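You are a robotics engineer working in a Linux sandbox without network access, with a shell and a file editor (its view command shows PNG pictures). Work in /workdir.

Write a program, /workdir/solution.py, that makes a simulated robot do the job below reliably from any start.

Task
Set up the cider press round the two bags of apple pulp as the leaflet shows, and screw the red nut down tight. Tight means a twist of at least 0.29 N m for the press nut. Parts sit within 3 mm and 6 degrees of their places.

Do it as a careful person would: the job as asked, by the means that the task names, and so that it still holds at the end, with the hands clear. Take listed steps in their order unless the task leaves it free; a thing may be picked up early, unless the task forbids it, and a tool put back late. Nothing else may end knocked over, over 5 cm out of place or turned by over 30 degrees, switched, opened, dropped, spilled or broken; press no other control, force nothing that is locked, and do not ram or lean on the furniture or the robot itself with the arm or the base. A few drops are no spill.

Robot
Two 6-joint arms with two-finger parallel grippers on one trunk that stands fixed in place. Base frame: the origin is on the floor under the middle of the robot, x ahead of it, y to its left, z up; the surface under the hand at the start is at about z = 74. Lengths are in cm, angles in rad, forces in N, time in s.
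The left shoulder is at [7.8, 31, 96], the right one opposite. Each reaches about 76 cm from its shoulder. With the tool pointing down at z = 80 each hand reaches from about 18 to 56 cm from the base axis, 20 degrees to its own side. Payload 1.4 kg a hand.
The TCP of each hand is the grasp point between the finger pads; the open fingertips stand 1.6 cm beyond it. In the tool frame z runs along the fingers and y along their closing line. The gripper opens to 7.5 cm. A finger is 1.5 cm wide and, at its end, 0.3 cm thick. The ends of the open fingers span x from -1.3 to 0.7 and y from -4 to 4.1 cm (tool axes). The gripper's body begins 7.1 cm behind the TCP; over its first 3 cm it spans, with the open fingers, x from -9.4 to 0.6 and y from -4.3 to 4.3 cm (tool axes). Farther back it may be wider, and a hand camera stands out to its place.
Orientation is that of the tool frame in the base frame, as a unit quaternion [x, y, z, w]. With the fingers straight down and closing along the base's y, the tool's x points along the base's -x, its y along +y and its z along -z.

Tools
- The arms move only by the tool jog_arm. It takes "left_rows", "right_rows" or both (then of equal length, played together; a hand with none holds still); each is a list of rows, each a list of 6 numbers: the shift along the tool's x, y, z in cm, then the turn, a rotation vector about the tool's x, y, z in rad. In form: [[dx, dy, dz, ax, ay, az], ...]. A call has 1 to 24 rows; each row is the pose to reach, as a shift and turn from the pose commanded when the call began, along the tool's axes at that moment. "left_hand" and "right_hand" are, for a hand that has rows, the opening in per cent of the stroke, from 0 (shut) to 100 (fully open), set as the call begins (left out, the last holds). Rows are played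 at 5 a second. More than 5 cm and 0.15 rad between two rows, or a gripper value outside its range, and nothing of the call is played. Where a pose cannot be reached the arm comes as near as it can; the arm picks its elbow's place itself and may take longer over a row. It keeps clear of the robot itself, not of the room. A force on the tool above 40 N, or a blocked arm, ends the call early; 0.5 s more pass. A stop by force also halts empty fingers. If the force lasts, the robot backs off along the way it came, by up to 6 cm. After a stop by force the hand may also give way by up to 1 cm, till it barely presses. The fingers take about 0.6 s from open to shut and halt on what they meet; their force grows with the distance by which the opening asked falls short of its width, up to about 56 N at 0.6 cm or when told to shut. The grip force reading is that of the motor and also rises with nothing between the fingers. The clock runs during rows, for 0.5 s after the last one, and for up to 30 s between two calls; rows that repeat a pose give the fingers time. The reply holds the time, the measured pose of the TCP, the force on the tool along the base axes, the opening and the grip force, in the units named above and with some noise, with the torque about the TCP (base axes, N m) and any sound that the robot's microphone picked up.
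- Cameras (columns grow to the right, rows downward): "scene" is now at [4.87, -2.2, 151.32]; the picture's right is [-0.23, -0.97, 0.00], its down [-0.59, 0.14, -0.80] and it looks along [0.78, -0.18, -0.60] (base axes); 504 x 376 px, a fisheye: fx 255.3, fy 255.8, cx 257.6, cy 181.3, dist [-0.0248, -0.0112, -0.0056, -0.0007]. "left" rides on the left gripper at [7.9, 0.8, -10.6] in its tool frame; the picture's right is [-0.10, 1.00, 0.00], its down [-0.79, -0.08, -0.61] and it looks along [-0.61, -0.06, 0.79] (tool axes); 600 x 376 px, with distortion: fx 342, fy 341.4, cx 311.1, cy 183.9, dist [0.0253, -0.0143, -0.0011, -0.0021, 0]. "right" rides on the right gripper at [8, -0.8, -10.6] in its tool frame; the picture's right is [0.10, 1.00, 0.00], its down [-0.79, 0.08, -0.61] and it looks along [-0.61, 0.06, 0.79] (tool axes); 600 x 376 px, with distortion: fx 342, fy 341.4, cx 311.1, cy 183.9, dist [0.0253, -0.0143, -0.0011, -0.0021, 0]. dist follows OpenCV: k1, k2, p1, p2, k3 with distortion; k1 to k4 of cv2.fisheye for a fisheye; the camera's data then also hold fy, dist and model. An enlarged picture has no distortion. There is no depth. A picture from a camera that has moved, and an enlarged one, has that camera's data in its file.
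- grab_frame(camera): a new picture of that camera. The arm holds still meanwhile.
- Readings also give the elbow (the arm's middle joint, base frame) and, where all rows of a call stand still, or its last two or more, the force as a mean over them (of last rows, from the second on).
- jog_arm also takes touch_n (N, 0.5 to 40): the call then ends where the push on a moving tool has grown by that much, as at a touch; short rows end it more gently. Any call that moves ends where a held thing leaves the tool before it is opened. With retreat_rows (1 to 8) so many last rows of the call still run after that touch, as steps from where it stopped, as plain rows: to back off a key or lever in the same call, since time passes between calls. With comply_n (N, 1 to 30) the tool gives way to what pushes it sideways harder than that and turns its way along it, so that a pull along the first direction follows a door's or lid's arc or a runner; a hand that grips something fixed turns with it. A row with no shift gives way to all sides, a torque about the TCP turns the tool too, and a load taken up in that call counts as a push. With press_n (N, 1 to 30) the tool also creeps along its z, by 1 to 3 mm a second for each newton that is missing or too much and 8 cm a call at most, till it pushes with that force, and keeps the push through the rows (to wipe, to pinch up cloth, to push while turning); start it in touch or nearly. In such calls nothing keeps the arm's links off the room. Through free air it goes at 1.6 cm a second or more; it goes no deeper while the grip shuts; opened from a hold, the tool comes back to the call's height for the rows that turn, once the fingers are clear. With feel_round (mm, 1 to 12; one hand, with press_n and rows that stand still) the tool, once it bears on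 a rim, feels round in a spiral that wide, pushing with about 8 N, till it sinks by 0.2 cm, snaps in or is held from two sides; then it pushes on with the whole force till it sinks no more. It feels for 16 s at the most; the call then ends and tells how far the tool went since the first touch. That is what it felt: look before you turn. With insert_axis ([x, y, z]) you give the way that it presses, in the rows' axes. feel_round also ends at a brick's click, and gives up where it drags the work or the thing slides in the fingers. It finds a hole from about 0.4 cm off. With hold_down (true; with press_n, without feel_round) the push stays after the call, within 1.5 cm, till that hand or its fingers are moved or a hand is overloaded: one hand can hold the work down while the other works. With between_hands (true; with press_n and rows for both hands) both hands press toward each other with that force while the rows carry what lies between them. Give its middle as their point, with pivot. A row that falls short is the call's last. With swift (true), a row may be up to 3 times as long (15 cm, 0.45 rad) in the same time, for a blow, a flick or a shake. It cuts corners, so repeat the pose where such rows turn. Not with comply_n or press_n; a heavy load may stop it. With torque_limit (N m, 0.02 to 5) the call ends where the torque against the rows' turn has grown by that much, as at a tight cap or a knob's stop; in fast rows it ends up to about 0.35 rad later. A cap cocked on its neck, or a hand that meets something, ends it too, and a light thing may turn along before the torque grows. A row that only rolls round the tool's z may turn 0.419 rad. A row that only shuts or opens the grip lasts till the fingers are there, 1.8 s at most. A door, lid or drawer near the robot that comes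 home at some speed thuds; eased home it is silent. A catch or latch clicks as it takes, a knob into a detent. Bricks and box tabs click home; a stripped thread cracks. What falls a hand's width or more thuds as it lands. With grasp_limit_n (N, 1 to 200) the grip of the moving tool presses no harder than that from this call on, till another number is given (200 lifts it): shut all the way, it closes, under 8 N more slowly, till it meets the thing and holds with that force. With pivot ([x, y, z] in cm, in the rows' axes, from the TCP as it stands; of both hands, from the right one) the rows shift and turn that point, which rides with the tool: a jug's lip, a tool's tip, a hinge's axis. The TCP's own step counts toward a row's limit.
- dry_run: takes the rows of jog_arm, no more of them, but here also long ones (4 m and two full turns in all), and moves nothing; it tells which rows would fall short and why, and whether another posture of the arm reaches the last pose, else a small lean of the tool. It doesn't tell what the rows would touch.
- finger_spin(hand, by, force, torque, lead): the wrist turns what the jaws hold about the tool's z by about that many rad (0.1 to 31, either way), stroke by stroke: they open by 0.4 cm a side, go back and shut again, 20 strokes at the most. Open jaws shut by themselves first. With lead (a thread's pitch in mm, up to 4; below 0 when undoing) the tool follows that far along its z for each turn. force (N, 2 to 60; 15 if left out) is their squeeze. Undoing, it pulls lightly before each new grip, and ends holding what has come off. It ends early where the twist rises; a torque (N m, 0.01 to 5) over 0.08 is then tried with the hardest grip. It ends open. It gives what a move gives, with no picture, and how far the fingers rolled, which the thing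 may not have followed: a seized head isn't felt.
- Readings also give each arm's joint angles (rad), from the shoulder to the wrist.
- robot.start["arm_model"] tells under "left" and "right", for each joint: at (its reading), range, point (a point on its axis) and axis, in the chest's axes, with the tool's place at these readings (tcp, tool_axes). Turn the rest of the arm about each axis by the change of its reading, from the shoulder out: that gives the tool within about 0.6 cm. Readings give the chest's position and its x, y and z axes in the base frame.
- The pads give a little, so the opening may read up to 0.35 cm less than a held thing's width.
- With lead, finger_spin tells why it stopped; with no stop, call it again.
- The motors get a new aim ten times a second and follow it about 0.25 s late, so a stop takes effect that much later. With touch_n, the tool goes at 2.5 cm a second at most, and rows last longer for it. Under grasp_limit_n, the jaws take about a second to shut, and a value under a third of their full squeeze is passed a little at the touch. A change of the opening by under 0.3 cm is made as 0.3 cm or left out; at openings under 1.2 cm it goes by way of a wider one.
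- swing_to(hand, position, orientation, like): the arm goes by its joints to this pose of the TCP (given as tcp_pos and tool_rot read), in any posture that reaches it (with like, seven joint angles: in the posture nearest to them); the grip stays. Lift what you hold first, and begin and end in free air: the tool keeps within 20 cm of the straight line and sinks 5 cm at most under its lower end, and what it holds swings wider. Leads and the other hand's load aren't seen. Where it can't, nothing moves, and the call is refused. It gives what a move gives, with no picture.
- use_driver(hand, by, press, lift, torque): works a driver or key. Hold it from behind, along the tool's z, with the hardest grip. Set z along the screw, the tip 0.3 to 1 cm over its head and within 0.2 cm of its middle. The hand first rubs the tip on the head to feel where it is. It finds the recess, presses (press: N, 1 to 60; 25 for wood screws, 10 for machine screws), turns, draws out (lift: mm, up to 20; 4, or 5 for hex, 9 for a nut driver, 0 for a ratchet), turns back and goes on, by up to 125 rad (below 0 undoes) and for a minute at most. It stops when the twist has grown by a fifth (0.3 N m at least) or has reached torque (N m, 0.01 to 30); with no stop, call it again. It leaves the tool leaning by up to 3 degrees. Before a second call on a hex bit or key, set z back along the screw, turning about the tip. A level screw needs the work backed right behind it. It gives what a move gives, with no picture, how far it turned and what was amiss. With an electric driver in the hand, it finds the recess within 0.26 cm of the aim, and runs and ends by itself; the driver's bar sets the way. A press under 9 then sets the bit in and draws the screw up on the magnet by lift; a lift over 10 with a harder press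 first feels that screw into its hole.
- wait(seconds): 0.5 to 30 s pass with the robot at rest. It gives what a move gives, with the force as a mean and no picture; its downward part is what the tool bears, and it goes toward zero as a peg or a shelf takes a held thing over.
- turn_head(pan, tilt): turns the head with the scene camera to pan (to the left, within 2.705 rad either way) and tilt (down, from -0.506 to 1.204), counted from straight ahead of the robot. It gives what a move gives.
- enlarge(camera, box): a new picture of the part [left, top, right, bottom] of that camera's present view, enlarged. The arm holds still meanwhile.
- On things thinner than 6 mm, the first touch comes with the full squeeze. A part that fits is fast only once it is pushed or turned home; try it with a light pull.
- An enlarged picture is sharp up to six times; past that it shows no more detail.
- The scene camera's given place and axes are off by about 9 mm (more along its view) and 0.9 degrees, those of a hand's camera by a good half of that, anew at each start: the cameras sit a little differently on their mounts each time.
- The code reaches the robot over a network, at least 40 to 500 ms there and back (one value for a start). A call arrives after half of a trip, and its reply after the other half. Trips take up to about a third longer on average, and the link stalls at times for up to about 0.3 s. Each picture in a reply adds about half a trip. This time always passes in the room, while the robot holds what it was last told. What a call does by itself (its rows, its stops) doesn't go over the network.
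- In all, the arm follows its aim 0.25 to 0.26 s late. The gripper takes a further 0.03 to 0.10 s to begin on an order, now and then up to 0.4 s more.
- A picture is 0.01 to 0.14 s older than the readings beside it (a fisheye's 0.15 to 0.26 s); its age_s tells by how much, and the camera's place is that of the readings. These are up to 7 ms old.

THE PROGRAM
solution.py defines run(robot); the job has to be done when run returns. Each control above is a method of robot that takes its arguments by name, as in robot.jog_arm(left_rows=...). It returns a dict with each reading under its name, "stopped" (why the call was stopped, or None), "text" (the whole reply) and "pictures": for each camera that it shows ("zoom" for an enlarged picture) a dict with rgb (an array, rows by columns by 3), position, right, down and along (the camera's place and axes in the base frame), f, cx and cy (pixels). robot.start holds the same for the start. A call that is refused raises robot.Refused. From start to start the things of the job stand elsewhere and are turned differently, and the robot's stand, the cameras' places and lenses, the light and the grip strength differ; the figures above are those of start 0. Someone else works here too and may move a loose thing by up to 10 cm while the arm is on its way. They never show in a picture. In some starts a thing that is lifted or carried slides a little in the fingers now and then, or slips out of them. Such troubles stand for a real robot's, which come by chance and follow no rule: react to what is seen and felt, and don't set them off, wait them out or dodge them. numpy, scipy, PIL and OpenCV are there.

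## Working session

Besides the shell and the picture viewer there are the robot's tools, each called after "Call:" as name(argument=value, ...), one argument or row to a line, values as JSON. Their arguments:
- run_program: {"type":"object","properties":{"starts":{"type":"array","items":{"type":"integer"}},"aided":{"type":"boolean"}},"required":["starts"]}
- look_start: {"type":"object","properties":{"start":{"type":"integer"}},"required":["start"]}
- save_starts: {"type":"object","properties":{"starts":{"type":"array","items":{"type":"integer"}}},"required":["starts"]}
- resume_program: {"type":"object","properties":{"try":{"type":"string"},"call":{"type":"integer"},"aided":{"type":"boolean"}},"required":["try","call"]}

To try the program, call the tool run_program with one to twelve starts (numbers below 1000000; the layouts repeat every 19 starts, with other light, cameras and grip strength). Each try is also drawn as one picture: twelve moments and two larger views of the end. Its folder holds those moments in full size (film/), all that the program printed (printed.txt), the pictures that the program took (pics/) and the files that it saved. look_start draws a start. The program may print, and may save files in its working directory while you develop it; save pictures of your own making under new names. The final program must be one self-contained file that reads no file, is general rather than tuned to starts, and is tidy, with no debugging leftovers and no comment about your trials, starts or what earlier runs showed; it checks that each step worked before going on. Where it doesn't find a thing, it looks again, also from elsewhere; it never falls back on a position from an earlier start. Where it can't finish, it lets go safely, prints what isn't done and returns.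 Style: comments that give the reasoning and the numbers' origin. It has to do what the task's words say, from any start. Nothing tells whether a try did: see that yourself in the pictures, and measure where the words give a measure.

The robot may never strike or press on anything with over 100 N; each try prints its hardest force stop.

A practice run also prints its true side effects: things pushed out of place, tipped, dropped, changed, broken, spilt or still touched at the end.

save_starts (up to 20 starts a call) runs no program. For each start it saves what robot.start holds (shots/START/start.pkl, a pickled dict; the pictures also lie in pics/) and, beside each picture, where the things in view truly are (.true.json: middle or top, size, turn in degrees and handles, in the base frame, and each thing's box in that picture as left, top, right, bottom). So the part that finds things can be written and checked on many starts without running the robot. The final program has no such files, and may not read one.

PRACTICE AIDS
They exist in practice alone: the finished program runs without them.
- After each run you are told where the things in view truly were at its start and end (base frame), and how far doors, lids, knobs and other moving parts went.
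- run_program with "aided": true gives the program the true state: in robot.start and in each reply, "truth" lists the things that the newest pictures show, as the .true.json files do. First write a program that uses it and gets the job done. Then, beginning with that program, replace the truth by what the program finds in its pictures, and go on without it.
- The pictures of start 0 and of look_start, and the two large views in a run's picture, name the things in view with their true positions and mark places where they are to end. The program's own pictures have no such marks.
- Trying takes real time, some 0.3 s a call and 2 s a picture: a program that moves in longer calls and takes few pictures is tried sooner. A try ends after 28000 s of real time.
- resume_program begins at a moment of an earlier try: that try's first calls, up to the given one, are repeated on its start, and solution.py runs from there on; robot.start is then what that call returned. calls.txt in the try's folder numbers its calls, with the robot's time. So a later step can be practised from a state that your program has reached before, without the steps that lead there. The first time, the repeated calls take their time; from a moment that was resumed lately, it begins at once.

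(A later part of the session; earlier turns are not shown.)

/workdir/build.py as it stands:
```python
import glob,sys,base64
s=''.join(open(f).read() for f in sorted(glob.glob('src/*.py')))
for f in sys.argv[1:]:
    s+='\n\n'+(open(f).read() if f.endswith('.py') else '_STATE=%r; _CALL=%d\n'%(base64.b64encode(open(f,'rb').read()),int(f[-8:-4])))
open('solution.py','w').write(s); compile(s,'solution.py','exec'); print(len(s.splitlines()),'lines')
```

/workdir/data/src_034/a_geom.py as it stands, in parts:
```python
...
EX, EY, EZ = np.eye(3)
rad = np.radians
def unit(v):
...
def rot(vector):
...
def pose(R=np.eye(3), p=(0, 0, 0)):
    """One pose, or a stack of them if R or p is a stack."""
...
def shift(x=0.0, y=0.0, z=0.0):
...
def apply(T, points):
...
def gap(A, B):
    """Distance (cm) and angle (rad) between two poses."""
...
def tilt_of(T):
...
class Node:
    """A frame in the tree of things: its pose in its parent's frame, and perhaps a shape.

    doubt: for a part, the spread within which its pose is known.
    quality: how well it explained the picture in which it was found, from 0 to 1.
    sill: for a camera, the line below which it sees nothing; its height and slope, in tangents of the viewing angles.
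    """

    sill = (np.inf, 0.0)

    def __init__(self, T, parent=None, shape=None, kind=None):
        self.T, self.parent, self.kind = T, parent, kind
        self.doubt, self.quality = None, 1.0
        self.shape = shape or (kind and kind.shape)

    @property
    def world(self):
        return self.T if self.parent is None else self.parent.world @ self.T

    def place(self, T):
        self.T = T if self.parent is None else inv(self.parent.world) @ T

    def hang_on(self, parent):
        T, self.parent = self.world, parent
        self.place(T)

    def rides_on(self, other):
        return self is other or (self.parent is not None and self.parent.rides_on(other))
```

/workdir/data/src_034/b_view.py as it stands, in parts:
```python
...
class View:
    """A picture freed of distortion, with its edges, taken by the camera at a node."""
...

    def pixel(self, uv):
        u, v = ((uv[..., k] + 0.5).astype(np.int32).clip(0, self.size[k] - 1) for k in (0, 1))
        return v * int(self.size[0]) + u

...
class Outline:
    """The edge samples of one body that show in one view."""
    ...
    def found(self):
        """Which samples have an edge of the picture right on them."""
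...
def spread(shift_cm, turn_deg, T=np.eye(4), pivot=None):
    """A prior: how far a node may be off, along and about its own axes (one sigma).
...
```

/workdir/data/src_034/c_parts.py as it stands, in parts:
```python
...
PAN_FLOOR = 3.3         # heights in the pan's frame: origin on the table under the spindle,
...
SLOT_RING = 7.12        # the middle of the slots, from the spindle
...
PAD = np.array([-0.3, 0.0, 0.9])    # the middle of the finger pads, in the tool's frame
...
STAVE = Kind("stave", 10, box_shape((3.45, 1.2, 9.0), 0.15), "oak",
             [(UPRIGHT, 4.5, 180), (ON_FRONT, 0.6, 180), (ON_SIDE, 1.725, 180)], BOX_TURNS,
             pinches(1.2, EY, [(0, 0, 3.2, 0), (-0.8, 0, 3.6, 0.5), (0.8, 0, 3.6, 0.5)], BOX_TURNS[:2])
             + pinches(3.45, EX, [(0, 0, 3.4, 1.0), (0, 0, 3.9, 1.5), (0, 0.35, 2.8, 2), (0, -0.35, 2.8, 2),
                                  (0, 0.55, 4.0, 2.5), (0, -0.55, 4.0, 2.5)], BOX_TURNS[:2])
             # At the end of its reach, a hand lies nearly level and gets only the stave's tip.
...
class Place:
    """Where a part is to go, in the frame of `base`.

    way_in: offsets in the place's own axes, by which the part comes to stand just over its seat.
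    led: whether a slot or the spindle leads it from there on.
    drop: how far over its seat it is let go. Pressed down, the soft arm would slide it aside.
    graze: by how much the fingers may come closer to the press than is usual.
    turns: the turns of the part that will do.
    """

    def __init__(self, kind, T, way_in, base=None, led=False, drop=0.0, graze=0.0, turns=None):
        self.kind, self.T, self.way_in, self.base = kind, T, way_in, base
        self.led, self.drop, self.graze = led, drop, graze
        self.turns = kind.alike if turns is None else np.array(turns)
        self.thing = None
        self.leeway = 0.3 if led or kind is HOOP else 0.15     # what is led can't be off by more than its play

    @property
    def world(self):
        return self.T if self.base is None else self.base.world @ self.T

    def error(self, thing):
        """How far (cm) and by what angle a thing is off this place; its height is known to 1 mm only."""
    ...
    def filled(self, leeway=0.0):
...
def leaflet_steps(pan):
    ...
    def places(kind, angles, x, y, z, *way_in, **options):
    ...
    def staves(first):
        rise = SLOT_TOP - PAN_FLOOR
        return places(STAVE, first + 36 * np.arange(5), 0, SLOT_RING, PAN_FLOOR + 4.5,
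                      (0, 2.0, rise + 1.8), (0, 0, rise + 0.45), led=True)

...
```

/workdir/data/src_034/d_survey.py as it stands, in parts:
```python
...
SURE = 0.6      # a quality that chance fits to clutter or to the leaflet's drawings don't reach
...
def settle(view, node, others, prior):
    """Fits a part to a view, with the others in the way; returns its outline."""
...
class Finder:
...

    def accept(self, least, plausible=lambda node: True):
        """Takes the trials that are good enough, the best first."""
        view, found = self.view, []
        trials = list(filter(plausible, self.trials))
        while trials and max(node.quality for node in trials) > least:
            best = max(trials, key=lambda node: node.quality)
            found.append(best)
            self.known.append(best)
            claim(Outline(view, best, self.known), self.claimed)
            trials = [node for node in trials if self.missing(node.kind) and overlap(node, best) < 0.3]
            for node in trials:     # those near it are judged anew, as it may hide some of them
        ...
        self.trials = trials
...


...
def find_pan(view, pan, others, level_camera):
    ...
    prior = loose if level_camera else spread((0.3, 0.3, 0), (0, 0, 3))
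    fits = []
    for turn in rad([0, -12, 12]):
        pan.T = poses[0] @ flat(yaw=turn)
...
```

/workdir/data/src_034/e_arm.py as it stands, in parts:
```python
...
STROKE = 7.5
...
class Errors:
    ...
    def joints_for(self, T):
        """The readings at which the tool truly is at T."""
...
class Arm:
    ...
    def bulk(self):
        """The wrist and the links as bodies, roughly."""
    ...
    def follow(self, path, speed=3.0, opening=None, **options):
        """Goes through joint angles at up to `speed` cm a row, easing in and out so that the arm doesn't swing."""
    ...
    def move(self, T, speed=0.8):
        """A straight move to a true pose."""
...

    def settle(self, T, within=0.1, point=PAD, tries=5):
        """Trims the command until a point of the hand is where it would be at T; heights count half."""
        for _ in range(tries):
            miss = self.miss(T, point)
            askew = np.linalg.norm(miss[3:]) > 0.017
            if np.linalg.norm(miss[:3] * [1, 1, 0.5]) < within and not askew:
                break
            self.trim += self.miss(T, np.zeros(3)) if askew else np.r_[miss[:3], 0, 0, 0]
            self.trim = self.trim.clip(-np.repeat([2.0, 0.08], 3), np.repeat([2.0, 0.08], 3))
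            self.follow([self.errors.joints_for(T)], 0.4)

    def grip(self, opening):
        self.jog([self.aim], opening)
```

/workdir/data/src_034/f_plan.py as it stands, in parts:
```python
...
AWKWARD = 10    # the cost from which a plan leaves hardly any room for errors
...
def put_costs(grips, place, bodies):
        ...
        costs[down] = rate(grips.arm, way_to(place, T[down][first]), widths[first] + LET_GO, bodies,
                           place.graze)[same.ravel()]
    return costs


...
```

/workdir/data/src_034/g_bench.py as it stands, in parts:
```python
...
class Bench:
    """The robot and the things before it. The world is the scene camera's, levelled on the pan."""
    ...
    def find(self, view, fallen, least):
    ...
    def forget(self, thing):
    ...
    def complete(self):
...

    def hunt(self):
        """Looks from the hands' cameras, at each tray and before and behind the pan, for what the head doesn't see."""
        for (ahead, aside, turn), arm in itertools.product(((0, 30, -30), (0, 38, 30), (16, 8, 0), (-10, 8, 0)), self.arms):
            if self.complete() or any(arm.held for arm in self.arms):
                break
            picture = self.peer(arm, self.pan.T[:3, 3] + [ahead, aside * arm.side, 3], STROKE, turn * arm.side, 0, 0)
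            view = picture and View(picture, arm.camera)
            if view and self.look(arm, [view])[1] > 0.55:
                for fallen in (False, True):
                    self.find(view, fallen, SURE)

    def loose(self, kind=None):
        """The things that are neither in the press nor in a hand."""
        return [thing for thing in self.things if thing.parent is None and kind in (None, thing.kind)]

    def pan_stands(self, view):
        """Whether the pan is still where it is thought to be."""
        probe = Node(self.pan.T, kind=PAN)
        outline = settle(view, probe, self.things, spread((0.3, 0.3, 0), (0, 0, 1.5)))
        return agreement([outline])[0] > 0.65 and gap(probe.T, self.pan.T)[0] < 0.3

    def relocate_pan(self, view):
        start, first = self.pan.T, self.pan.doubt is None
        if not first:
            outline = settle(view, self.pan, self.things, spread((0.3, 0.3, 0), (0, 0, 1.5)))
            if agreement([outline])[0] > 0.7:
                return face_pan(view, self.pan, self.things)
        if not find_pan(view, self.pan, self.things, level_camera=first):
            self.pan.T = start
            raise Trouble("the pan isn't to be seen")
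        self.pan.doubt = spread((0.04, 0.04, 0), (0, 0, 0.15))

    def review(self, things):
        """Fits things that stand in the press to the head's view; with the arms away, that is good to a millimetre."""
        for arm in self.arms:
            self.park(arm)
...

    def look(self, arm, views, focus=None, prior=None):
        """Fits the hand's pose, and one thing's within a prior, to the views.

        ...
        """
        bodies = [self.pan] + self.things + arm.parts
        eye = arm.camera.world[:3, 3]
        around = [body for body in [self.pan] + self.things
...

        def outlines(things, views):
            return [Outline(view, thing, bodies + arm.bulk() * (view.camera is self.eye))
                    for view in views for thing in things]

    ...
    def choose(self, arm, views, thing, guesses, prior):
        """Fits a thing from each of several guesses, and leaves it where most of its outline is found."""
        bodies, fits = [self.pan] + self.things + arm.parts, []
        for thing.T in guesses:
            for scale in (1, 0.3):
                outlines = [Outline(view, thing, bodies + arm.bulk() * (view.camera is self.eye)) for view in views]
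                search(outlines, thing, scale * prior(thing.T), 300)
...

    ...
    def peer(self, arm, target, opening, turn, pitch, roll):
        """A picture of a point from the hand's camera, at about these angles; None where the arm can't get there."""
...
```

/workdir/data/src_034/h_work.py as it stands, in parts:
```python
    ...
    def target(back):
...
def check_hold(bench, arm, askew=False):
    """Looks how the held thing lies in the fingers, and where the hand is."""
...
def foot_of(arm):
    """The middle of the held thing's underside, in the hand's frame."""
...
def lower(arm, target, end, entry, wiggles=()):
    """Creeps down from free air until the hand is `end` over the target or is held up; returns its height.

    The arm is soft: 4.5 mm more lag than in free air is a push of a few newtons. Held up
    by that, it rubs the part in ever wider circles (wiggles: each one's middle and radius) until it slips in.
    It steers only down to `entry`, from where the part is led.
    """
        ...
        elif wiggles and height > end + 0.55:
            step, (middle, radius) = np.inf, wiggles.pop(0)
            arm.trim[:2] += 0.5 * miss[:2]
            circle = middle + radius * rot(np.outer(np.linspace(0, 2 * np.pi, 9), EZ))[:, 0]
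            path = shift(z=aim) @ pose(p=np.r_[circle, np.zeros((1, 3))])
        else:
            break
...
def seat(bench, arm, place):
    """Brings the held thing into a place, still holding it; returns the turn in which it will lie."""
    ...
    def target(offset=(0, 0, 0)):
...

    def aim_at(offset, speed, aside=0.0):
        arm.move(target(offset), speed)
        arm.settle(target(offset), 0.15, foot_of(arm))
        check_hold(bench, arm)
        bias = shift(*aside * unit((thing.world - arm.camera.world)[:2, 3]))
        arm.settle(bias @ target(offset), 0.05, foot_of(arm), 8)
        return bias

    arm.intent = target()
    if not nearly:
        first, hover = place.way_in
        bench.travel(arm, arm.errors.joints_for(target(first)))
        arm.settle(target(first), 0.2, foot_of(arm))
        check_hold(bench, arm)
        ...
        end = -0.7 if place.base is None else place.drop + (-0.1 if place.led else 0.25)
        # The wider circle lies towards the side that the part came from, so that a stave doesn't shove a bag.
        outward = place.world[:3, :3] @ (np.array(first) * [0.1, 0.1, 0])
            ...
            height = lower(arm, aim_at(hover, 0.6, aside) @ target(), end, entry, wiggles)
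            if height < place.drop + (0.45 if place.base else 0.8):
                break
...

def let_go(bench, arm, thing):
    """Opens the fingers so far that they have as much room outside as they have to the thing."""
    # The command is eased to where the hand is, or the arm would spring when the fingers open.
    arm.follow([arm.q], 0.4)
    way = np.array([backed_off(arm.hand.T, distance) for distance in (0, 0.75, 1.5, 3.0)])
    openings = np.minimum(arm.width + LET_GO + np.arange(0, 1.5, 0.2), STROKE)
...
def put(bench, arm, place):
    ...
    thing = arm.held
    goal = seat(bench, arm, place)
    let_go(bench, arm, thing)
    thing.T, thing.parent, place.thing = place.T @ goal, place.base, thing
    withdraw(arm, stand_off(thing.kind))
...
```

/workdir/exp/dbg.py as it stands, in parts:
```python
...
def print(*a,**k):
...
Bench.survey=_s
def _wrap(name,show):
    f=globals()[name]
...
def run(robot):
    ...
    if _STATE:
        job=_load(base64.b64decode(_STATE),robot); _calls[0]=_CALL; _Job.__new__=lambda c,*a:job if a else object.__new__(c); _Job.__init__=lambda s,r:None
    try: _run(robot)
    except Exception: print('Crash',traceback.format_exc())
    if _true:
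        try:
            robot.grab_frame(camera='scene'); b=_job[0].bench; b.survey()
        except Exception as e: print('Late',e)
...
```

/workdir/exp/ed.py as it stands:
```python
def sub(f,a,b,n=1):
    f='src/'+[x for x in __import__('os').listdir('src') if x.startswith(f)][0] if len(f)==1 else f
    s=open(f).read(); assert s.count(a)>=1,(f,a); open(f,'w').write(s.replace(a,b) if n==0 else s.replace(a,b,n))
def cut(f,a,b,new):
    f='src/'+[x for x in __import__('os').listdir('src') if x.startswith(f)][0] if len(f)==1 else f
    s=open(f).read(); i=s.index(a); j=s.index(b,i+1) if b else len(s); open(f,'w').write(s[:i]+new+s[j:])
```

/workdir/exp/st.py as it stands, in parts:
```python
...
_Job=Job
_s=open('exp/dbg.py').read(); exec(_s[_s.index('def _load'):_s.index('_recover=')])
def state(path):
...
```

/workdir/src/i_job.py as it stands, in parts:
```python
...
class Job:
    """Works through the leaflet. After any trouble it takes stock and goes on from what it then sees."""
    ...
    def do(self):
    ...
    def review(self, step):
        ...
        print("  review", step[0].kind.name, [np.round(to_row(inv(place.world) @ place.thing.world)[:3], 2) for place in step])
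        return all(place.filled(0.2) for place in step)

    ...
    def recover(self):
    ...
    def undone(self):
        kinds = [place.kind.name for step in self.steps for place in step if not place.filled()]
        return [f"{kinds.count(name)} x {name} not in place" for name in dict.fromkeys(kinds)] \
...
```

```bash
cd /workdir && ls runs | tail -20; ls runs/034_start108 | head -80; grep -n "Trouble\|== \|survey" runs/034_start108/log.txt | cut -c1-220 | head -50
```

```text
029_start94
030_start18
031_start18
031_start2
032_start13
034_start100
034_start102
034_start108
034_start110
034_start113
034_start96
034_start97
034_start99
035_start113
035_start76
035_start96
036_start113
036_start76
037_start22
037_start76
L001.jpg
L002.jpg
L003.jpg
L004.jpg
L005.jpg
L006.jpg
L007.jpg
L008.jpg
L009.jpg
L010.jpg
L011.jpg
L012.jpg
L013.jpg
L014.jpg
L015.jpg
L016.jpg
L017.jpg
L018.jpg
L019.jpg
L020.jpg
L021.jpg
L022.jpg
L023.jpg
L024.jpg
L025.jpg
L026.jpg
L027.jpg
L028.jpg
L029.jpg
L030.jpg
L031.jpg
L032.jpg
L033.jpg
L034.jpg
L035.jpg
L036.jpg
L037.jpg
L038.jpg
calls.txt
film
film.png
log.txt
pics
printed.txt
solution.py
state0000.bin
state0040.bin
state0056.bin
state0075.bin
state0200.bin
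state0245.bin
state0257.bin
state0265.bin
state0273.bin
truth.txt
1:== state 0 prepare () real 0 cpu 1
4:  L1 c13 survey 18 things 255s pan [ 52.33 -15.25] -93.6 weak []
13:== state 40 fill bag real 1105 cpu 527
19:Trouble: the left arm was stopped: stopped in row 16 (left hand): the held thing left the tool; the commanded pose is now the measured one
20:== recover 56
21:  L11 c67 survey 19 things 227s pan [ 52.33 -15.25] -93.6 weak []
26:Trouble: the bag isn't where it was seen
27:== recover 75
28:  L15 c87 survey 19 things 213s pan [ 52.33 -15.25] -93.6 weak []
70:== state 200 fill bag real 2900 cpu 1724
74:  L32 c239 survey 20 things 3s pan [ 45.33 -14.84] -94.0 weak []
77:Trouble: the bag isn't where it was seen
78:== recover 245
79:  L34 c257 survey 20 things 238s pan [ 45.33 -14.84] -94.0 weak []
80:Trouble: no hand can bring a bag to its place
81:== recover 257
82:  L35 c265 survey 20 things 3s pan [ 45.33 -14.84] -94.1 weak []
83:Trouble: no hand can bring a bag to its place
84:== recover 265
85:  L36 c273 survey 20 things 3s pan [ 45.33 -14.84] -94.1 weak []
86:Trouble: no hand can bring a bag to its place
87:== recover 273
88:  L37 c281 survey 20 things 3s pan [ 45.33 -14.84] -94.1 weak []
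89:Trouble: no hand can bring a bag to its place
92:  L38 c290 survey 20 things 3s pan [ 45.33 -14.84] -94.1 weak []
```

```bash
cd /workdir && cat > exp/ed50.py <<'EOF'
import sys; sys.path.insert(0,'exp')
from ed import *
# 1 settle
cut('e','    def settle(self, T','    def grip(','''    def settle(self, T, within=0.1, point=PAD, tries=5):
        """Trims the command until a point of the hand is where it would be at T; heights count less.

        Friction puts each step about 0.8 mm off at random, so what will do grows from try to try.
        """
        for count in range(tries):
            miss = self.miss(T, point)
            distance, askew = np.linalg.norm(miss[:3] * [1, 1, 0.4]), np.linalg.norm(miss[3:]) > 0.017
            if distance < within + 0.01 * count and not askew:
                break
            self.trim += self.miss(T, np.zeros(3)) if askew else np.r_[miss[:3], 0, 0, 0] * (0.7 if distance < 0.25 else 1)
            self.trim = self.trim.clip(-np.repeat([2.0, 0.08], 3), np.repeat([2.0, 0.08], 3))
            self.follow([self.errors.joints_for(T)], 0.4)

''')
sub('h','arm.settle(bias @ target(offset), 0.05, foot_of(arm), 8)','arm.settle(bias @ target(offset), 0.04, foot_of(arm), 10)')
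# 2 let go
sub('h','''def let_go(bench, arm, thing):
    """Opens the fingers so far that they have as much room outside as they have to the thing."""
    # The command is eased to where the hand is, or the arm would spring when the fingers open.
    arm.follow([arm.q], 0.4)
''','''def let_go(bench, arm, thing, touching=True):
    """Opens the fingers so far that they have as much room outside as they have to the thing."""
    if touching:    # the command is eased to where the hand is, or the arm would spring when the fingers open
        arm.follow([arm.q], 0.4)
''')
sub('h','''    goal = seat(bench, arm, place)
    let_go(bench, arm, thing)
''','''    goal = seat(bench, arm, place)
    let_go(bench, arm, thing, touching=place.led or place.base is None)
''')
# 3 staves
sub('c','''    turns: the turns of the part that will do.
    """

    def __init__(self, kind, T, way_in, base=None, led=False, drop=0.0, graze=0.0, turns=None):
''','''    turns: the turns of the part that will do.
    widest: the widest grip that holds the part truly enough.
    """

    widest = np.inf

    def __init__(self, kind, T, way_in, base=None, led=False, drop=0.0, graze=0.0, turns=None, widest=np.inf):
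''')
sub('c','self.led, self.drop, self.graze = led, drop, graze','self.led, self.drop, self.graze, self.widest = led, drop, graze, widest')
sub('c','''        return places(STAVE, first + 36 * np.arange(5), 0, SLOT_RING, PAN_FLOOR + 4.5,
                      (0, 2.0, rise + 1.8), (0, 0, rise + 0.45), led=True)''','''        # Held by its narrow sides, a stave isn't squared by the pads, and would miss its slot or shove a bag.
        return places(STAVE, first + 36 * np.arange(5), 0, SLOT_RING, PAN_FLOOR + 4.5,
                      (0, 2.0, rise + 1.8), (0, 0, rise + 0.45), led=True, widest=2.0)''')
sub('f','''                           place.graze)[same.ravel()]
''','''                           place.graze)[same.ravel()] + 0.8 * AWKWARD * (widths > place.widest)
''')
sub('h','''    by that, it rubs the part in ever wider circles (wiggles: each one's middle and radius) until it slips in.
    It steers''','''    by that, it rubs the part in ever wider circles until it slips in (wiggles: each one's middle, its
    radius, and by how many degrees the part is twisted to and fro meanwhile). It steers''')
sub('h','''            step, (middle, radius) = np.inf, wiggles.pop(0)
            arm.trim[:2] += 0.5 * miss[:2]
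            circle = middle + radius * rot(np.outer(np.linspace(0, 2 * np.pi, 9), EZ))[:, 0]
            path = shift(z=aim) @ pose(p=np.r_[circle, np.zeros((1, 3))])
''','''            step, (middle, radius, twist) = np.inf, wiggles.pop(0)
            arm.trim[:2] += 0.5 * miss[:2]
            phases, pivot = np.outer(np.linspace(0, 2 * np.pi, 9), EZ), apply(target, foot[None])[0]
            circle = pose(rot(rad(twist) * np.sin(2 * phases)), pivot + middle + radius * rot(phases)[:, 0])
            path = shift(z=aim) @ np.r_[circle @ shift(*-pivot), [np.eye(4)]]
''')
cut('h','    def aim_at(offset','    arm.intent = target()','''    def aim_at(offset, speed, aside=0.0):
        arm.move(target(offset), speed)
        arm.settle(target(offset), 0.15, foot_of(arm))
        check_hold(bench, arm)
        sight = unit((thing.world - arm.camera.world)[:2, 3])
        bias = shift(*aside * sight * (-1 if sight @ outward[:2] < 0 else 1))
        arm.settle(bias @ target(offset), 0.04, foot_of(arm), 10)
        return bias

    first, hover = place.way_in
    # In doubt, it errs towards the side that the part comes from, so that a stave doesn't shove a bag.
    outward = place.world[:3, :3] @ (np.array(first) * [0.1, 0.1, 0])
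''')
sub('h','''    if not nearly:
        first, hover = place.way_in
''','''    if not nearly:
''')
cut('h','        # The wider circle lies towards','            if height < place.drop','''        entry = hover[2] - 0.4 if place.led else -np.inf
        # If it doesn't go in, it is tried a little nearer and farther, as the hand's camera judges that least well.
        for count, aside in enumerate((0, 0, 0.25, -0.25, 0.5, -0.5) if place.led else (0, 0.12, -0.12, 0.25)):
            wiggles = [(0, 0.4, 1.2 * count), (outward, 0.7, 1.2 * count)] * place.led
            height = lower(arm, aim_at(hover, 0.6, aside) @ target(), end, entry, wiggles)
''')
# 4 fallen parts
sub('a','''    sill: for a camera''','''    rivals: for a fallen part that only one view has shown, that view and the poses that would explain it.
    sill: for a camera''')
sub('a','''    sill = (np.inf, 0.0)
''','''    rivals, sill = None, (np.inf, 0.0)
''')
sub('b','''    def pixel(self, uv):''','''    def frozen(self):
        """The same view, with the camera staying where it is now."""
        still = copy.copy(self)
        still.camera = copy.copy(self.camera)
        still.camera.hang_on(None)
        return still

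    def pixel(self, uv):''')
sub('d','''            found.append(best)
            self.known.append(best)
''','''            best.rivals = (view.frozen(), self.rivals(best, trials)) if self.fallen else None
            found.append(best)
            self.known.append(best)
''')
sub('d','''    def accept(self, least''','''    @staticmethod
    def rivals(best, trials):
        """The best few distinct poses among the trials that are of one and the same part."""
        poses = []
        for node in sorted(trials, key=lambda node: -node.quality):
            if node.kind is best.kind and gap(node.T, best.T)[0] < best.shape.reach and len(poses) < 10:
                gaps = [gap(node.T @ node.kind.alike, T) for T in poses]
                if all(distance[0] > 1 or angle.min() > rad(12) for distance, angle in gaps):
                    poses.append(node.T)
        return poses

    def accept(self, least''')
cut('g','    def hunt(self):','    def loose(self','''    def hunt(self):
        """Looks from the hands' cameras, at each tray and before and behind the pan, for what the head doesn't see."""
        self.inspect()
        views = []
        for (ahead, aside, turn), arm in itertools.product(((0, 30, -30), (0, 38, 30), (16, 8, 0), (-10, 8, 0)), self.arms):
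            if self.complete() or any(arm.held for arm in self.arms):
                break
            picture = self.peer(arm, self.pan.T[:3, 3] + [ahead, aside * arm.side, 3], STROKE, turn * arm.side, 0, 0)
            view = picture and View(picture, arm.camera)
            if view and self.look(arm, [view])[1] > 0.55:
                views.append(view.frozen())
                self.find(view, False, SURE)
        for view in views:      # fallen parts come last: with so many attitudes to try, clutter may pass for one
            self.find(view, True, SURE)
            self.inspect()

    def inspect(self):
        """From one side, a fallen part may seem to lie in several ways; a second view, from a hand, tells which."""
        for thing in self.loose():
            for arm in sorted(self.arms, key=lambda arm: -arm.side * thing.T[1, 3]):
                picture = thing.rivals and not arm.held and self.peer(arm, thing.T[:3, 3], STROKE, 0, 0, 0)
                if not picture:
                    continue
                view, seen, (first, guesses), thing.rivals = View(picture, arm.camera), thing.T, thing.rivals, None
                self.things.remove(thing)
                self.look(arm, [view])
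                self.things.append(thing)
                self.choose(arm, [view, first], thing, guesses, lambda T: spread(0.5, 6))
                if self.look(arm, [view], thing, spread(0.25, 3))[0] > 0.6:
                    thing.quality = 1.0
                else:
                    self.phantoms.append(seen)
                    self.forget(thing)

''')
sub('g','''    def look(self, arm, views''','''    def outline(self, arm, view, thing):
        """A thing's outline, with all that may hide it; a frozen view was taken with the arm elsewhere."""
        own = arm.parts + arm.bulk() if view.camera is self.eye else arm.parts * (view.camera is arm.camera)
        return Outline(view, thing, [self.pan] + self.things + own)

    def look(self, arm, views''')
sub('g','''        bodies = [self.pan] + self.things + arm.parts
        eye = arm''','''        eye = arm''')
sub('g','''            return [Outline(view, thing, bodies + arm.bulk() * (view.camera is self.eye))
                    for view in views for thing in things]''','''            return [self.outline(arm, view, thing) for view in views for thing in things]''')
sub('g','''        bodies, fits = [self.pan] + self.things + arm.parts, []
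''','''        fits = []
''')
sub('g','''[Outline(view, thing, bodies + arm.bulk() * (view.camera is self.eye)) for view in views]''','''[self.outline(arm, view, thing) for view in views]''')
# 5
sub('i','place.filled(0.2) for','place.filled(0.17) for')
sub('i','for place in step if not place.filled()]','for place in step if not place.filled(0.3)]')
# dbg resume
sub('exp/dbg.py','''_Job.__init__=lambda s,r:None
''','''_Job.__init__=lambda s,r:None
        robot.start=dict(robot.start,pictures=robot.r.grab_frame(camera='scene')['pictures']); _job[0]=job
        for step in job.steps[1:3]:
            for p in step: p.widest=2.0
        if globals().get('_RECOVER'): job.recover()
''')
open('exp/rec.py','w').write('_RECOVER=True\n')
EOF
python3 exp/ed50.py && python3 build.py exp/dbg.py runs/034_start108/state0056.bin exp/rec.py && sed -n 50,60p runs/034_start108/calls.txt | cut -c1-200; grep -n "def apply" -A6 src/a_geom.py; grep -n "def lower" -A36 src/h_work.py
```

```text
2805 lines
50 151.6 s jog_arm
51 152.8 s jog_arm
52 154.5 s jog_arm
53 157.1 s jog_arm
54 161.8 s jog_arm
55 164.4 s jog_arm
56 168.7 s jog_arm
57 172.7 s jog_arm
58 176.7 s jog_arm
59 177.7 s swing_to
60 178.0 s enlarge
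63:def apply(T, points):
64-    return points @ np.swapaxes(T[..., :3, :3], -1, -2) + T[..., None, :3, 3]
65-
66-
67-def to_row(T):
68-    """A pose as shift and rotation vector, the form of a jog_arm row."""
69-    return np.concatenate([T[..., :3, 3], rot_vector(T[..., :3, :3])], -1)
108:def lower(arm, target, end, entry, wiggles=()):
109-    """Creeps down from free air until the hand is `end` over the target or is held up; returns its height.
110-
111-    The arm is soft: 4.5 mm more lag than in free air is a push of a few newtons. Held up
112-    by that, it rubs the part in ever wider circles until it slips in (wiggles: each one's middle, its
113-    radius, and by how many degrees the part is twisted to and fro meanwhile). It steers only down to `entry`, from where the part is led.
114-    """
115-    foot, wiggles = foot_of(arm), list(wiggles)
116-    miss = arm.miss(target, foot)
117-    start = height = aim = -miss[2]
118-    lag = 1.2       # as much as friction may swallow before the arm sets out
119-    while height > end and arm.force[2] < 20:
120-        if height - aim < lag + 0.45:
121-            step = 0.25 if min(start - height, height - end) < 0.9 else 0.5
122-            aim -= step
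123-            path = shift(z=aim)[None]
124-        elif wiggles and height > end + 0.55:
125-            step, (middle, radius, twist) = np.inf, wiggles.pop(0)
126-            arm.trim[:2] += 0.5 * miss[:2]
127-            phases, pivot = np.outer(np.linspace(0, 2 * np.pi, 9), EZ), apply(target, foot[None])[0]
128-            circle = pose(rot(rad(twist) * np.sin(2 * phases)), pivot + middle + radius * rot(phases)[:, 0])
129-            path = shift(z=aim) @ np.r_[circle @ shift(*-pivot), [np.eye(4)]]
130-        else:
131-            break
132-        arm.follow(arm.errors.joints_for(path @ target), 0.4)
133-        miss = arm.miss(target, foot)
134-        moved, height = height + miss[2], -miss[2]
135-        print("     %.2f %.2f lag %.2f" % (aim, height, height - aim), miss[:2], arm.force, "w" * (step > 9))
136-        if moved > 0.5 * step:
137-            lag = height - aim
138-            arm.trim[:2] += 0.7 * miss[:2] * (height > entry)
139-    return height
140-
141-
142-def seat(bench, arm, place):
143-    """Brings the held thing into a place, still holding it; returns the turn in which it will lie."""
144-    thing, costs = arm.held, put_costs(present_grip(arm), place, bench.obstacles())[:, 0]
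```

```bash
cd /workdir && cat > exp/rec.py <<'EOF'
_RECOVER=True
_fill=Job.fill
def fill(self,place):
    if place.kind is STAVE: raise KeyError('enough')
    return _fill(self,place)
Job.fill=fill
EOF
python3 - <<'EOF'
import sys; sys.path.insert(0,'exp')
from ed import *
sub('h','''    radius, and by how many degrees the part is twisted to and fro meanwhile). It steers only down to `entry`, from where the part is led.
''','''    radius, and by how many degrees the part is twisted to and fro meanwhile).
    It steers only down to `entry`, from where the part is led.
''')
sub('exp/dbg.py','def _wrap(name,show):','''_choose=Bench.choose
def _c(self,arm,views,thing,guesses,prior):
    was=thing.world; _choose(self,arm,views,thing,guesses,prior)
    print('   choose',thing.kind.name,len(guesses),was[:3,3],'tilt %.0f ->'%np.degrees(tilt_of(was)),thing.world[:3,3],'tilt %.0f'%np.degrees(tilt_of(thing.world)))
Bench.choose=_c
def _wrap(name,show):''')
EOF
python3 build.py exp/dbg.py runs/034_start108/state0056.bin exp/rec.py
```

```text
2816 lines
```

Call:
resume_program(
  try="034_start108",
  call=56,
  aided=true,
)

```text
start 108: the program ran to its end; ended at 600 s after 187 calls; force stops 0; side effects: none; picture: runs/038_start108/film.png
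truly, at the start (base frame, cm): press pan middle [51.7, -15.6, 83.8], turned -94.0 degrees; oak stave middle [44.2, 18.3, 78.9], turned -123.0 degrees; oak stave middle [48.6, 17.1, 78.9], turned -55.0 degrees; oak stave middle [51.9, 14.8, 78.9], turned -90.0 degrees; oak stave middle [37.4, 19.1, 78.9], turned -83.0 degrees; oak stave middle [76.8, 1.7, 78.5], turned 57.0 degrees; oak stave middle [39.9, 7.8, 78.9], turned -90.0 degrees; oak stave middle [45.9, 7.8, 78.9], turned -90.0 degrees; oak stave middle [49.7, 7.2, 78.9], turned 106.0 degrees; oak stave middle [57.9, 7.8, 78.9], turned -90.0 degrees; oak stave middle [61.5, 8.7, 78.9], turned 69.0 degrees; basket hoop middle [59.3, -47.5, 75.3], turned -90.0 degrees; pulp bag middle [59.4, 24.8, 77.6], turned 0.0 degrees; half board middle [46.6, -50.2, 76.1], turned -90.0 degrees; press block middle [39.5, -36.0, 75.9], turned 0.0 degrees; pulp bag middle [44.4, 24.7, 77.6], turned 0.0 degrees
truly, at the end (base frame, cm): press pan middle [45.0, -15.2, 83.8], turned -94.0 degrees; oak stave middle [44.2, 18.3, 78.9], turned -123.0 degrees; oak stave middle [48.6, 17.1, 78.9], turned -55.0 degrees; oak stave middle [51.9, 14.8, 78.9], turned -90.0 degrees; oak stave middle [37.4, 19.1, 78.9], turned -83.0 degrees; oak stave middle [76.8, 1.7, 78.5], turned 57.0 degrees; oak stave middle [39.9, 7.8, 78.9], turned -90.0 degrees; oak stave middle [45.9, 7.8, 78.9], turned -90.0 degrees; oak stave middle [49.6, 7.5, 78.9], turned 105.0 degrees; oak stave middle [57.9, 7.8, 78.9], turned -90.0 degrees; oak stave middle [61.5, 8.7, 78.9], turned 69.0 degrees; basket hoop middle [59.3, -47.5, 75.3], turned -90.0 degrees; pulp bag middle [51.6, 1.7, 77.4], turned -10.0 degrees; half board middle [46.6, -50.2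, 76.1], turned -90.0 degrees; press block middle [39.5, -36.0, 75.9], turned 0.0 degrees; pulp bag middle [48.6, -15.4, 80.6], turned -93.0 degrees
Trouble: no hand can bring a bag to its place
Trouble: no hand can bring a bag to its place
Trouble: no hand can bring a bag to its place
Trouble: no hand can bring a bag to its place
Trouble: no hand can bring a bag to its place
Giving up: no hand can bring a bag to its place
Not done: 1 x bag not in place; 10 x stave not in place; 1 x hoop not in place; 2 x half board not in place; 2 x block not in place; 1 x drilled block not in place; 1 x washer not in place; 1 x nut not in place; the nut isn't tight
Off: ba0.21
End calls 242 real 827 cpu 386
```

```bash
cd /workdir; ls runs/038_start108 | tr '\n' ' '; cut -c1-230 runs/038_start108/log.txt | grep -v "lag" | head -90
```

```text
L001.jpg L002.jpg L003.jpg L004.jpg L005.jpg L006.jpg L007.jpg L008.jpg L009.jpg L010.jpg L011.jpg L012.jpg L013.jpg L014.jpg L015.jpg L016.jpg L017.jpg L018.jpg L019.jpg L020.jpg L021.jpg L022.jpg L023.jpg L024.jpg L025.jpg calls.txt film film.png log.txt pics printed.txt solution.py state0056.bin state0081.bin state0170.bin state0201.bin state0209.bin state0217.bin state0225.bin truth.txt == recover 56
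  !! call 57 jog_arm []
  !! call 60 enlarge ['4.36 times; it has an f, cx and cy of its own']
  L1 c67 survey 19 things 232s pan [ 52.33 -15.25] -93.6 weak []
  !! call 70 grab_frame ['taken']
  L2 c70 t218 l 0.00 0.90 hand [-0.02 -0.   -0.07 -0.05  0.04 -0.08]
   choose bag 6 [49.44  2.02 80.6 ] tilt 85 -> [52.02  1.87 77.54] tilt 60
  L3 c70 t218 l 0.99 0.90 hand [-0.01 -0.01 -0.03 -0.01  0.04 -0.05] bag [-0.03 -0.    0.02 -0.4   0.17  0.21] [0.16 0.12 0.15]
  L4 c73 t224 l 0.00 0.93 hand [-0.05 -0.05 -0.02  0.04 -0.12  0.07]
  L5 c77 t242 r 0.00 0.91 hand [ 0.03  0.06  0.01 -0.11 -0.    0.11]
  L6 c81 t257 l 0.00 0.94 hand [-0.02 -0.04 -0.07  0.03  0.   -0.1 ]
== state 81 prepare () real 421 cpu 250
== state 81 fill bag real 421 cpu 250
plan bag left 8.0 4.1 False [44.47 25.   77.65] -> [38.05 -2.28 77.25] False
  L7 c84 t275 l 0.98 0.90 hand [ 0.02 -0.13  0.05  0.14  0.02  0.08] bag [-0.02  0.02  0.02  0.04 -0.01  0.64] [0.14 0.08 0.11]
  L8 c86 t278 l 0.98 0.88 hand [-0.03 -0.02  0.02  0.02  0.01  0.04] bag [-0.   -0.01  0.02 -0.02 -0.07 -0.03] [0.11 0.06 0.08]
   gripped 4.59 of 4.60 lean 24 [0.04 0.   0.   0.   0.05 0.  ]
  L9 c99 t304 l 0.85 0.85 hand [ 0.23  0.1   0.09 -0.18  0.19 -0.26] bag [ 0.1   0.02 -0.05  0.17  0.69  0.03] [0.04 0.02 0.04]
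  L10 c103 t308 l 0.84 0.78 hand [-0.03 -0.06 -0.01 -0.09 -0.06  0.11] bag [-0.01  0.    0.   -0.06  0.11 -0.04] [0.04 0.02 0.03]
   lower -> -0.07 (end -0.70 entry -inf) [ 0.13 -0.03  0.07  0.22  0.55  0.26] [-0.4  1.6  4.3]
  L11 c122 t333 l 1.00 0.86 hand [-0.08 -0.05 -0.02 -0.02 -0.05  0.17] bag [-0.05 -0.12 -0.04  0.08 -0.03 -0.38] [0.03 0.03 0.06]
   rests [-0.05 -0.12 -0.04  0.08 -0.03 -0.37]
  placed bag 0.13 cm 0.4 deg
plan bag right 2.8 2.8 False [37.92 -2.26 77.21] -> [ 55.72 -15.44  80.58] True
  L12 c129 t354 r 1.00 0.91 hand [-0.21  0.24  0.07 -0.16 -0.43 -0.02] bag [-0.03 -0.04  0.01 -0.09  0.04 -0.06] [0.07 0.06 0.06]
  L13 c131 t357 r 1.00 0.89 hand [ 0.12  0.02  0.08  0.05  0.   -0.12] bag [-0.    0.07  0.   -0.    0.05  0.02] [0.06 0.06 0.06]
   gripped 4.42 of 4.30 lean 12 [0.02 0.   0.07 0.   0.35 0.  ]
  L14 c142 t387 r 1.00 0.86 hand [-0.17 -0.01  0.12 -0.1  -0.39 -0.04] bag [-0.17 -0.18 -0.04 -0.56  0.26  3.21] [0.03 0.04 0.05]
  L15 c149 t396 r 0.98 0.81 hand [-0.02 -0.   -0.    0.08  0.   -0.02] bag [-0.01 -0.01  0.01 -0.35  0.09  0.16] [0.03 0.03 0.04]
   lower -> 0.60 (end 0.47 entry -inf) [-0.06  0.   -0.6   0.12  0.41  0.18] [ 1.  -0.1 -2.3]
  L16 c164 t413 r 0.98 0.83 hand [ 0.1  -0.02  0.05 -0.09 -0.01 -0.09] bag [-0.01 -0.01  0.   -0.18 -0.05  0.18] [0.03 0.03 0.04]
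  L17 c170 t422 r 0.98 0.83 hand [ 0.02  0.14 -0.08  0.02  0.12  0.11] bag [-0.07 -0.   -0.06 -0.13  0.04  0.06] [0.03 0.03 0.05]
   rests [-0.07 -0.   -0.06 -0.12  0.04  0.06]
  placed bag 0.07 cm 0.1 deg
== state 170 fill bag real 585 cpu 281
  L18 c177 t458 r 0.89 0.93 hand [ 0.02  0.04  0.03 -0.03  0.12  0.  ] pan [ 0.   -0.07  0.    0.    0.    0.1 ] [0.12 0.1  0.  ]
  L19 c179 t461 r 0.92 0.84 hand [-0.05  0.06 -0.01 -0.02  0.03 -0.09] pan [ 0.04 -0.01 -0.   -0.01 -0.01 -0.07] [0.1  0.08 0.02]
   gripped 0.38 of 0.34 lean 0 [-0.04  0.   -0.    0.   -0.17  0.  ]
  L20 c201 survey 20 things 2s pan [ 45.61 -14.93] -93.9 weak []
Trouble: no hand can bring a bag to its place
== recover 201
  L21 c209 survey 20 things 2s pan [ 45.61 -14.93] -93.9 weak []
Trouble: no hand can bring a bag to its place
== recover 209
  L22 c217 survey 20 things 2s pan [ 45.61 -14.93] -93.9 weak []
Trouble: no hand can bring a bag to its place
== recover 217
  L23 c225 survey 20 things 2s pan [ 45.61 -14.93] -93.9 weak []
Trouble: no hand can bring a bag to its place
== recover 225
  L24 c233 survey 20 things 2s pan [ 45.61 -14.93] -93.9 weak []
Trouble: no hand can bring a bag to its place
Giving up: no hand can bring a bag to its place
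Not done: 1 x bag not in place; 10 x stave not in place; 1 x hoop not in place; 2 x half board not in place; 2 x block not in place; 1 x drilled block not in place; 1 x washer not in place; 1 x nut not in place; the nut isn't tigh
  L25 c242 survey 20 things 2s pan [ 45.61 -14.93] -93.9 weak []
true (0, 0, 'bag') [-0.05  0.21  0.02] 0 1.0
Off: ba0.21
End calls 242 real 827 cpu 386
```

View /workdir/runs/038_start108/L025.jpg

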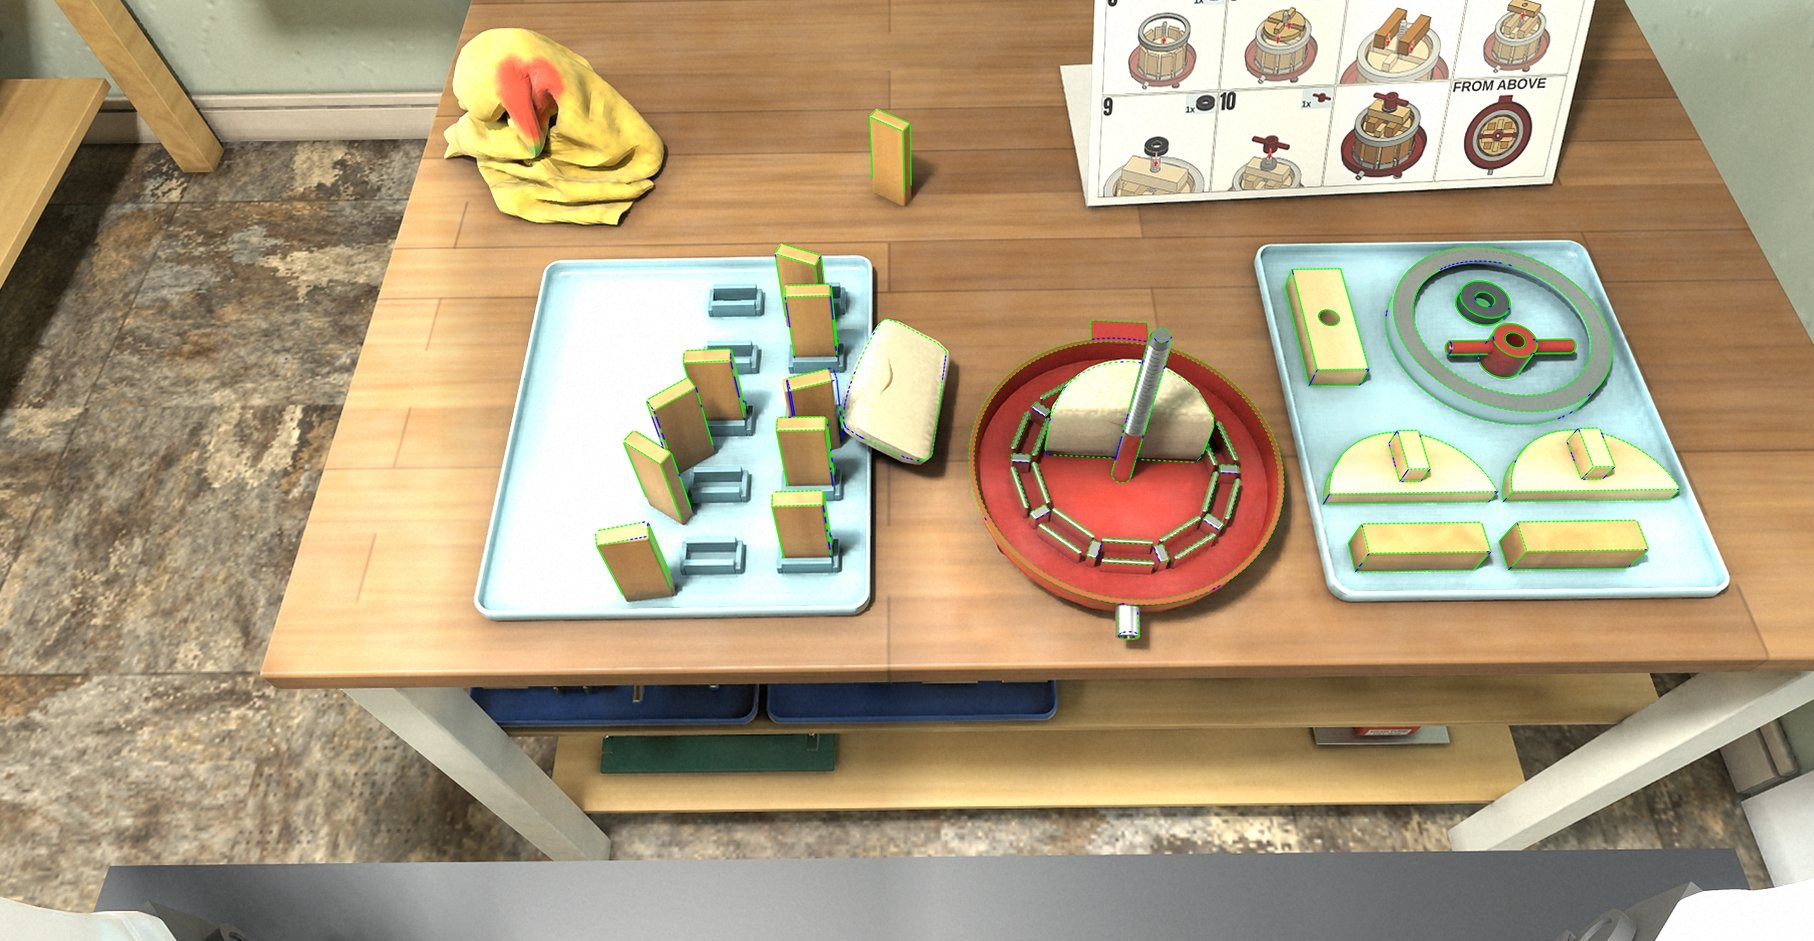

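```bash
cd /workdir && cat exp/t108.py; cat exp/st.py; sed -n 1,75p src/c_parts.py | grep -v "^$" | head -90; sed -n 140,153p src/c_parts.py
```

```text
exec(open('exp/fall.py').read().split("if __name__")[0])
path='runs/034_start108/state0056.bin'
job=_load(open(path,'rb').read(),None); b=job.bench; folder=os.path.dirname(path)
P=pano_at(folder,56); b.view=v=View(P,b.eye)
a=b.arms[0]; b.forget(a.held); a.held=None
known=[b.pan]+b.things
t=time.process_time(); F=Finder(v,known,[],b.area+[[-3,-12],[8,12]],True); print(time.process_time()-t)
for n in sorted(F.trials,key=lambda n:-n.quality)[:25]: print(n.T[:3,3],'up in part',n.T[2,:3],'yaw %.0f'%np.degrees(yaw_of(n.T)),round(n.quality,2))
print('true')
for yaw in (-10,170):
  for s in (61,-61):
    n=Node(shift(52.1,2.1,77.4)@turned(0,0,yaw)@turned(s,0,0),kind=BAG); o=settle(v,n,known,spread(0.4,4)); print(yaw,s,n.T[:3,3],n.T[2,:3],quality(o,F.claimed),agreement([o]))
    cv2.imwrite('/tmp/t%d_%d.jpg'%(yaw,s),draw(v,[o],1)[280:520,780:1020,::-1])
import pickle; pickle.dump([(n.T,n.quality) for n in F.trials],open('/tmp/trials108.pkl','wb'))
cv2.imwrite('pics/m.jpg',cv2.resize(np.hstack([cv2.imread('/tmp/t%d_%d.jpg'%(y,s)) for y in (-10,170) for s in (61,-61)]),None,fx=2,fy=2))
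# offline: load a state of a run, with the last panorama before it
import glob,types,sys,os
for f in sorted(glob.glob('src/*.py'))+['dev.py']: exec(open(f).read())
import io,zlib
class _Robot: pass
_Job=Job
_s=open('exp/dbg.py').read(); exec(_s[_s.index('def _load'):_s.index('_recover=')])
def state(path):
    job=_load(open(path,'rb').read(),None); b=job.bench; folder=os.path.dirname(path); call=int(path[-8:-4])
    L=[l.split() for l in open(folder+'/calls.txt') if l[0].isdigit()]; k=sum(l[3]=='enlarge' for l in L if int(l[0])<=call+14)//8-1
    if k>=0: b.view=View(run_pano(folder,k),b.eye); b.panorama=lambda:b.view
    return job,b
def why(b,p):
    t=b.loose(p.kind); B=b.obstacles(); G=[all_grips(a,p.kind) for a in b.arms]
    return 'NO[put %s pick %s]'%(np.round([g.plus(put_costs(g,p,B).min(0)).cost for g in G],1),[(x.T[:2,3].round(),np.round([g.plus(pick_costs(g,x,B)).cost for g in G],1),len(b.ground().spots(x,*x.kind.rests[0]))) for x in t])
# --------------------------------------------------------------------------
# The parts of the press. Their sizes are fitted to enlarged pictures of them;
# each part's origin is the middle of its box, with z up as it sits in the press.
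# --------------------------------------------------------------------------
TABLE = 74.0            # the table's top
TRAY = TABLE + 0.4      # the floor of the trays
PAN_FLOOR = 3.3         # heights in the pan's frame: origin on the table under the spindle,
SLOT_TOP = 4.82         # y towards the tab
SPINDLE_TOP = 19.7
THREAD_START = 18.95     # where the nut's underside comes to rest before it is turned
SLOT_RING = 7.12        # the middle of the slots, from the spindle
def pan_shape():
    s = Shape(0.4)
    s.cylinder(11.2, 0, PAN_FLOOR - 0.02, rims=()).cylinder(11.23, PAN_FLOOR, 5.09, bore=10.89, rims=())
    s.arc(11.23, 5.09, 1)
    s.arc(10.89, 5.09, 1, -1)
    s.shade = 1
    for k in range(10):
        frame = flat(yaw=rad(36 * k))
        for y in (SLOT_RING - 0.8, SLOT_RING + 0.8):
            s.box((-1.7, y - 0.13, PAN_FLOOR), (1.7, y + 0.13, SLOT_TOP), frame=frame, edges=None)
            for side in (-1, 1):    # blur makes a bright wall look a little thicker than it is
                s.line((-1.7, y + side * 0.17, SLOT_TOP), (1.7, y + side * 0.17, SLOT_TOP),
                       EZ, side * EY, frame=frame)
        s.box((-0.35, 6.83, PAN_FLOOR), (0.35, 8.16, SLOT_TOP), frame=flat(yaw=rad(36 * k + 18)), edges="top")
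    s.shade = 0
    s.cylinder(0.7, PAN_FLOOR, SPINDLE_TOP - 0.4, rims=(-1,))
    s.cylinder(0.56, SPINDLE_TOP - 0.4, SPINDLE_TOP, rims=(1,))
    s.box((-2.22, 11.1, 4.5), (2.22, 13.05, 4.9), edges="top")
    s.cylinder(0.65, 11.2, 13.0, frame=pose(rot(np.pi / 2 * EX), (0, 0, 3.94)), rims=(1,))
    return s.finish(21)
def bag_shape():
    """A round cushion, cut flat 1 cm from its axis and domed above and below."""
    rings = []
    for z, r, chord in ((0, 4.2, 2.2), (0.45, 5.62, 1.12), (1.45, 5.82, 1.0),
                        (5.0, 5.85, 0.98), (6.2, 5.7, 1.13), (6.5, 4.2, 2.2)):
        a = np.linspace(np.arcsin(chord / r), np.pi - np.arcsin(chord / r), 13)
        rings.append(np.c_[0.985 * r * np.cos(a), r * np.sin(a) - 3.4, np.full(13, z - 3.25)])
    return Shape(0.4).loft(rings).hull(rings).finish(7.5)
def hoop_shape():
    s = Shape(0.4)
    s.cylinder(8.45, 0.6, 0.9, bore=6.89, rims=(1,)).cylinder(8.45, -0.9, 0.9, bore=8.1, rims=())
    s.arc(8.45, -0.9, -1)
    return s.finish(8.6)
def board_shape():
    s = Shape().half_disc(6.26, 0.9, -0.75, 0.75, frame=shift(y=-3.55))
    return s.box((-0.81, -1.7, 0.75), (0.81, 1.72, 2.55), 0.08).finish(7)
def nut_shape():
    s = Shape(0.2).cylinder(1.66, -1.38, 1.38, bore=0.755)
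    for side in (-1, 1):
        s.cylinder(0.545, 1.6, 4.95, radius=0.2, frame=pose(rot(side * np.pi / 2 * EY), 0.52 * EZ), rims=(1,))
    return s.finish(5.2)
def box_shape(size, radius=0.0, bore=None):
    half = np.array(size) / 2
    return Shape().box(-half, half, radius, bore).finish(np.linalg.norm(half))
def surface_points(shape, spacing=0.45):
    """Points on a shape's edges, about evenly spread: they stand for it in clearance tests."""
    E = shape.edges

UPRIGHT, ON_FRONT, ON_SIDE, UPSIDE_DOWN = (0, 0, 0), (90, 0, 0), (0, 90, 0), (180, 0, 0)
BOX_TURNS = [np.eye(4), turned(180, 0, 0), turned(0, 180, 0), turned(0, 0, 180)]
BOTH_ENDS = [np.eye(4), turned(0, 0, 180)]
NEARLY_LEVEL = np.r_[64:81:4, -80:-63:4]

PAN = Kind("pan", 1, pan_shape(), "red", [], hollow=True,
           grips=[grip for grip in pinches(0.34, EY, [(0, 11.06, 4.75, 0)], ring(9)) if grip[0][2, 2] < -0.7])
BAG = Kind("bag", 2, bag_shape(), "cloth", [(UPRIGHT, 3.25, 360), (ON_FRONT, 2.4, 180)],
           [np.eye(4), turned(0, 180, 0)], uneven=0.1,
           grips=[grip for x, width in ((0, 4.85), (1.2, 4.8), (2.2, 4.6), (3.0, 4.3), (3.6, 3.95))
                  for grip in pinches(width, EY, [(side * x, width / 2 - 2.4, z, 0.5 * x + 0.4 * z)
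                                                  for side in {1, -1 if x else 1} for z in (0.9, 1.6)],
                                      [np.eye(4), turned(0, 180, 0)])])
```

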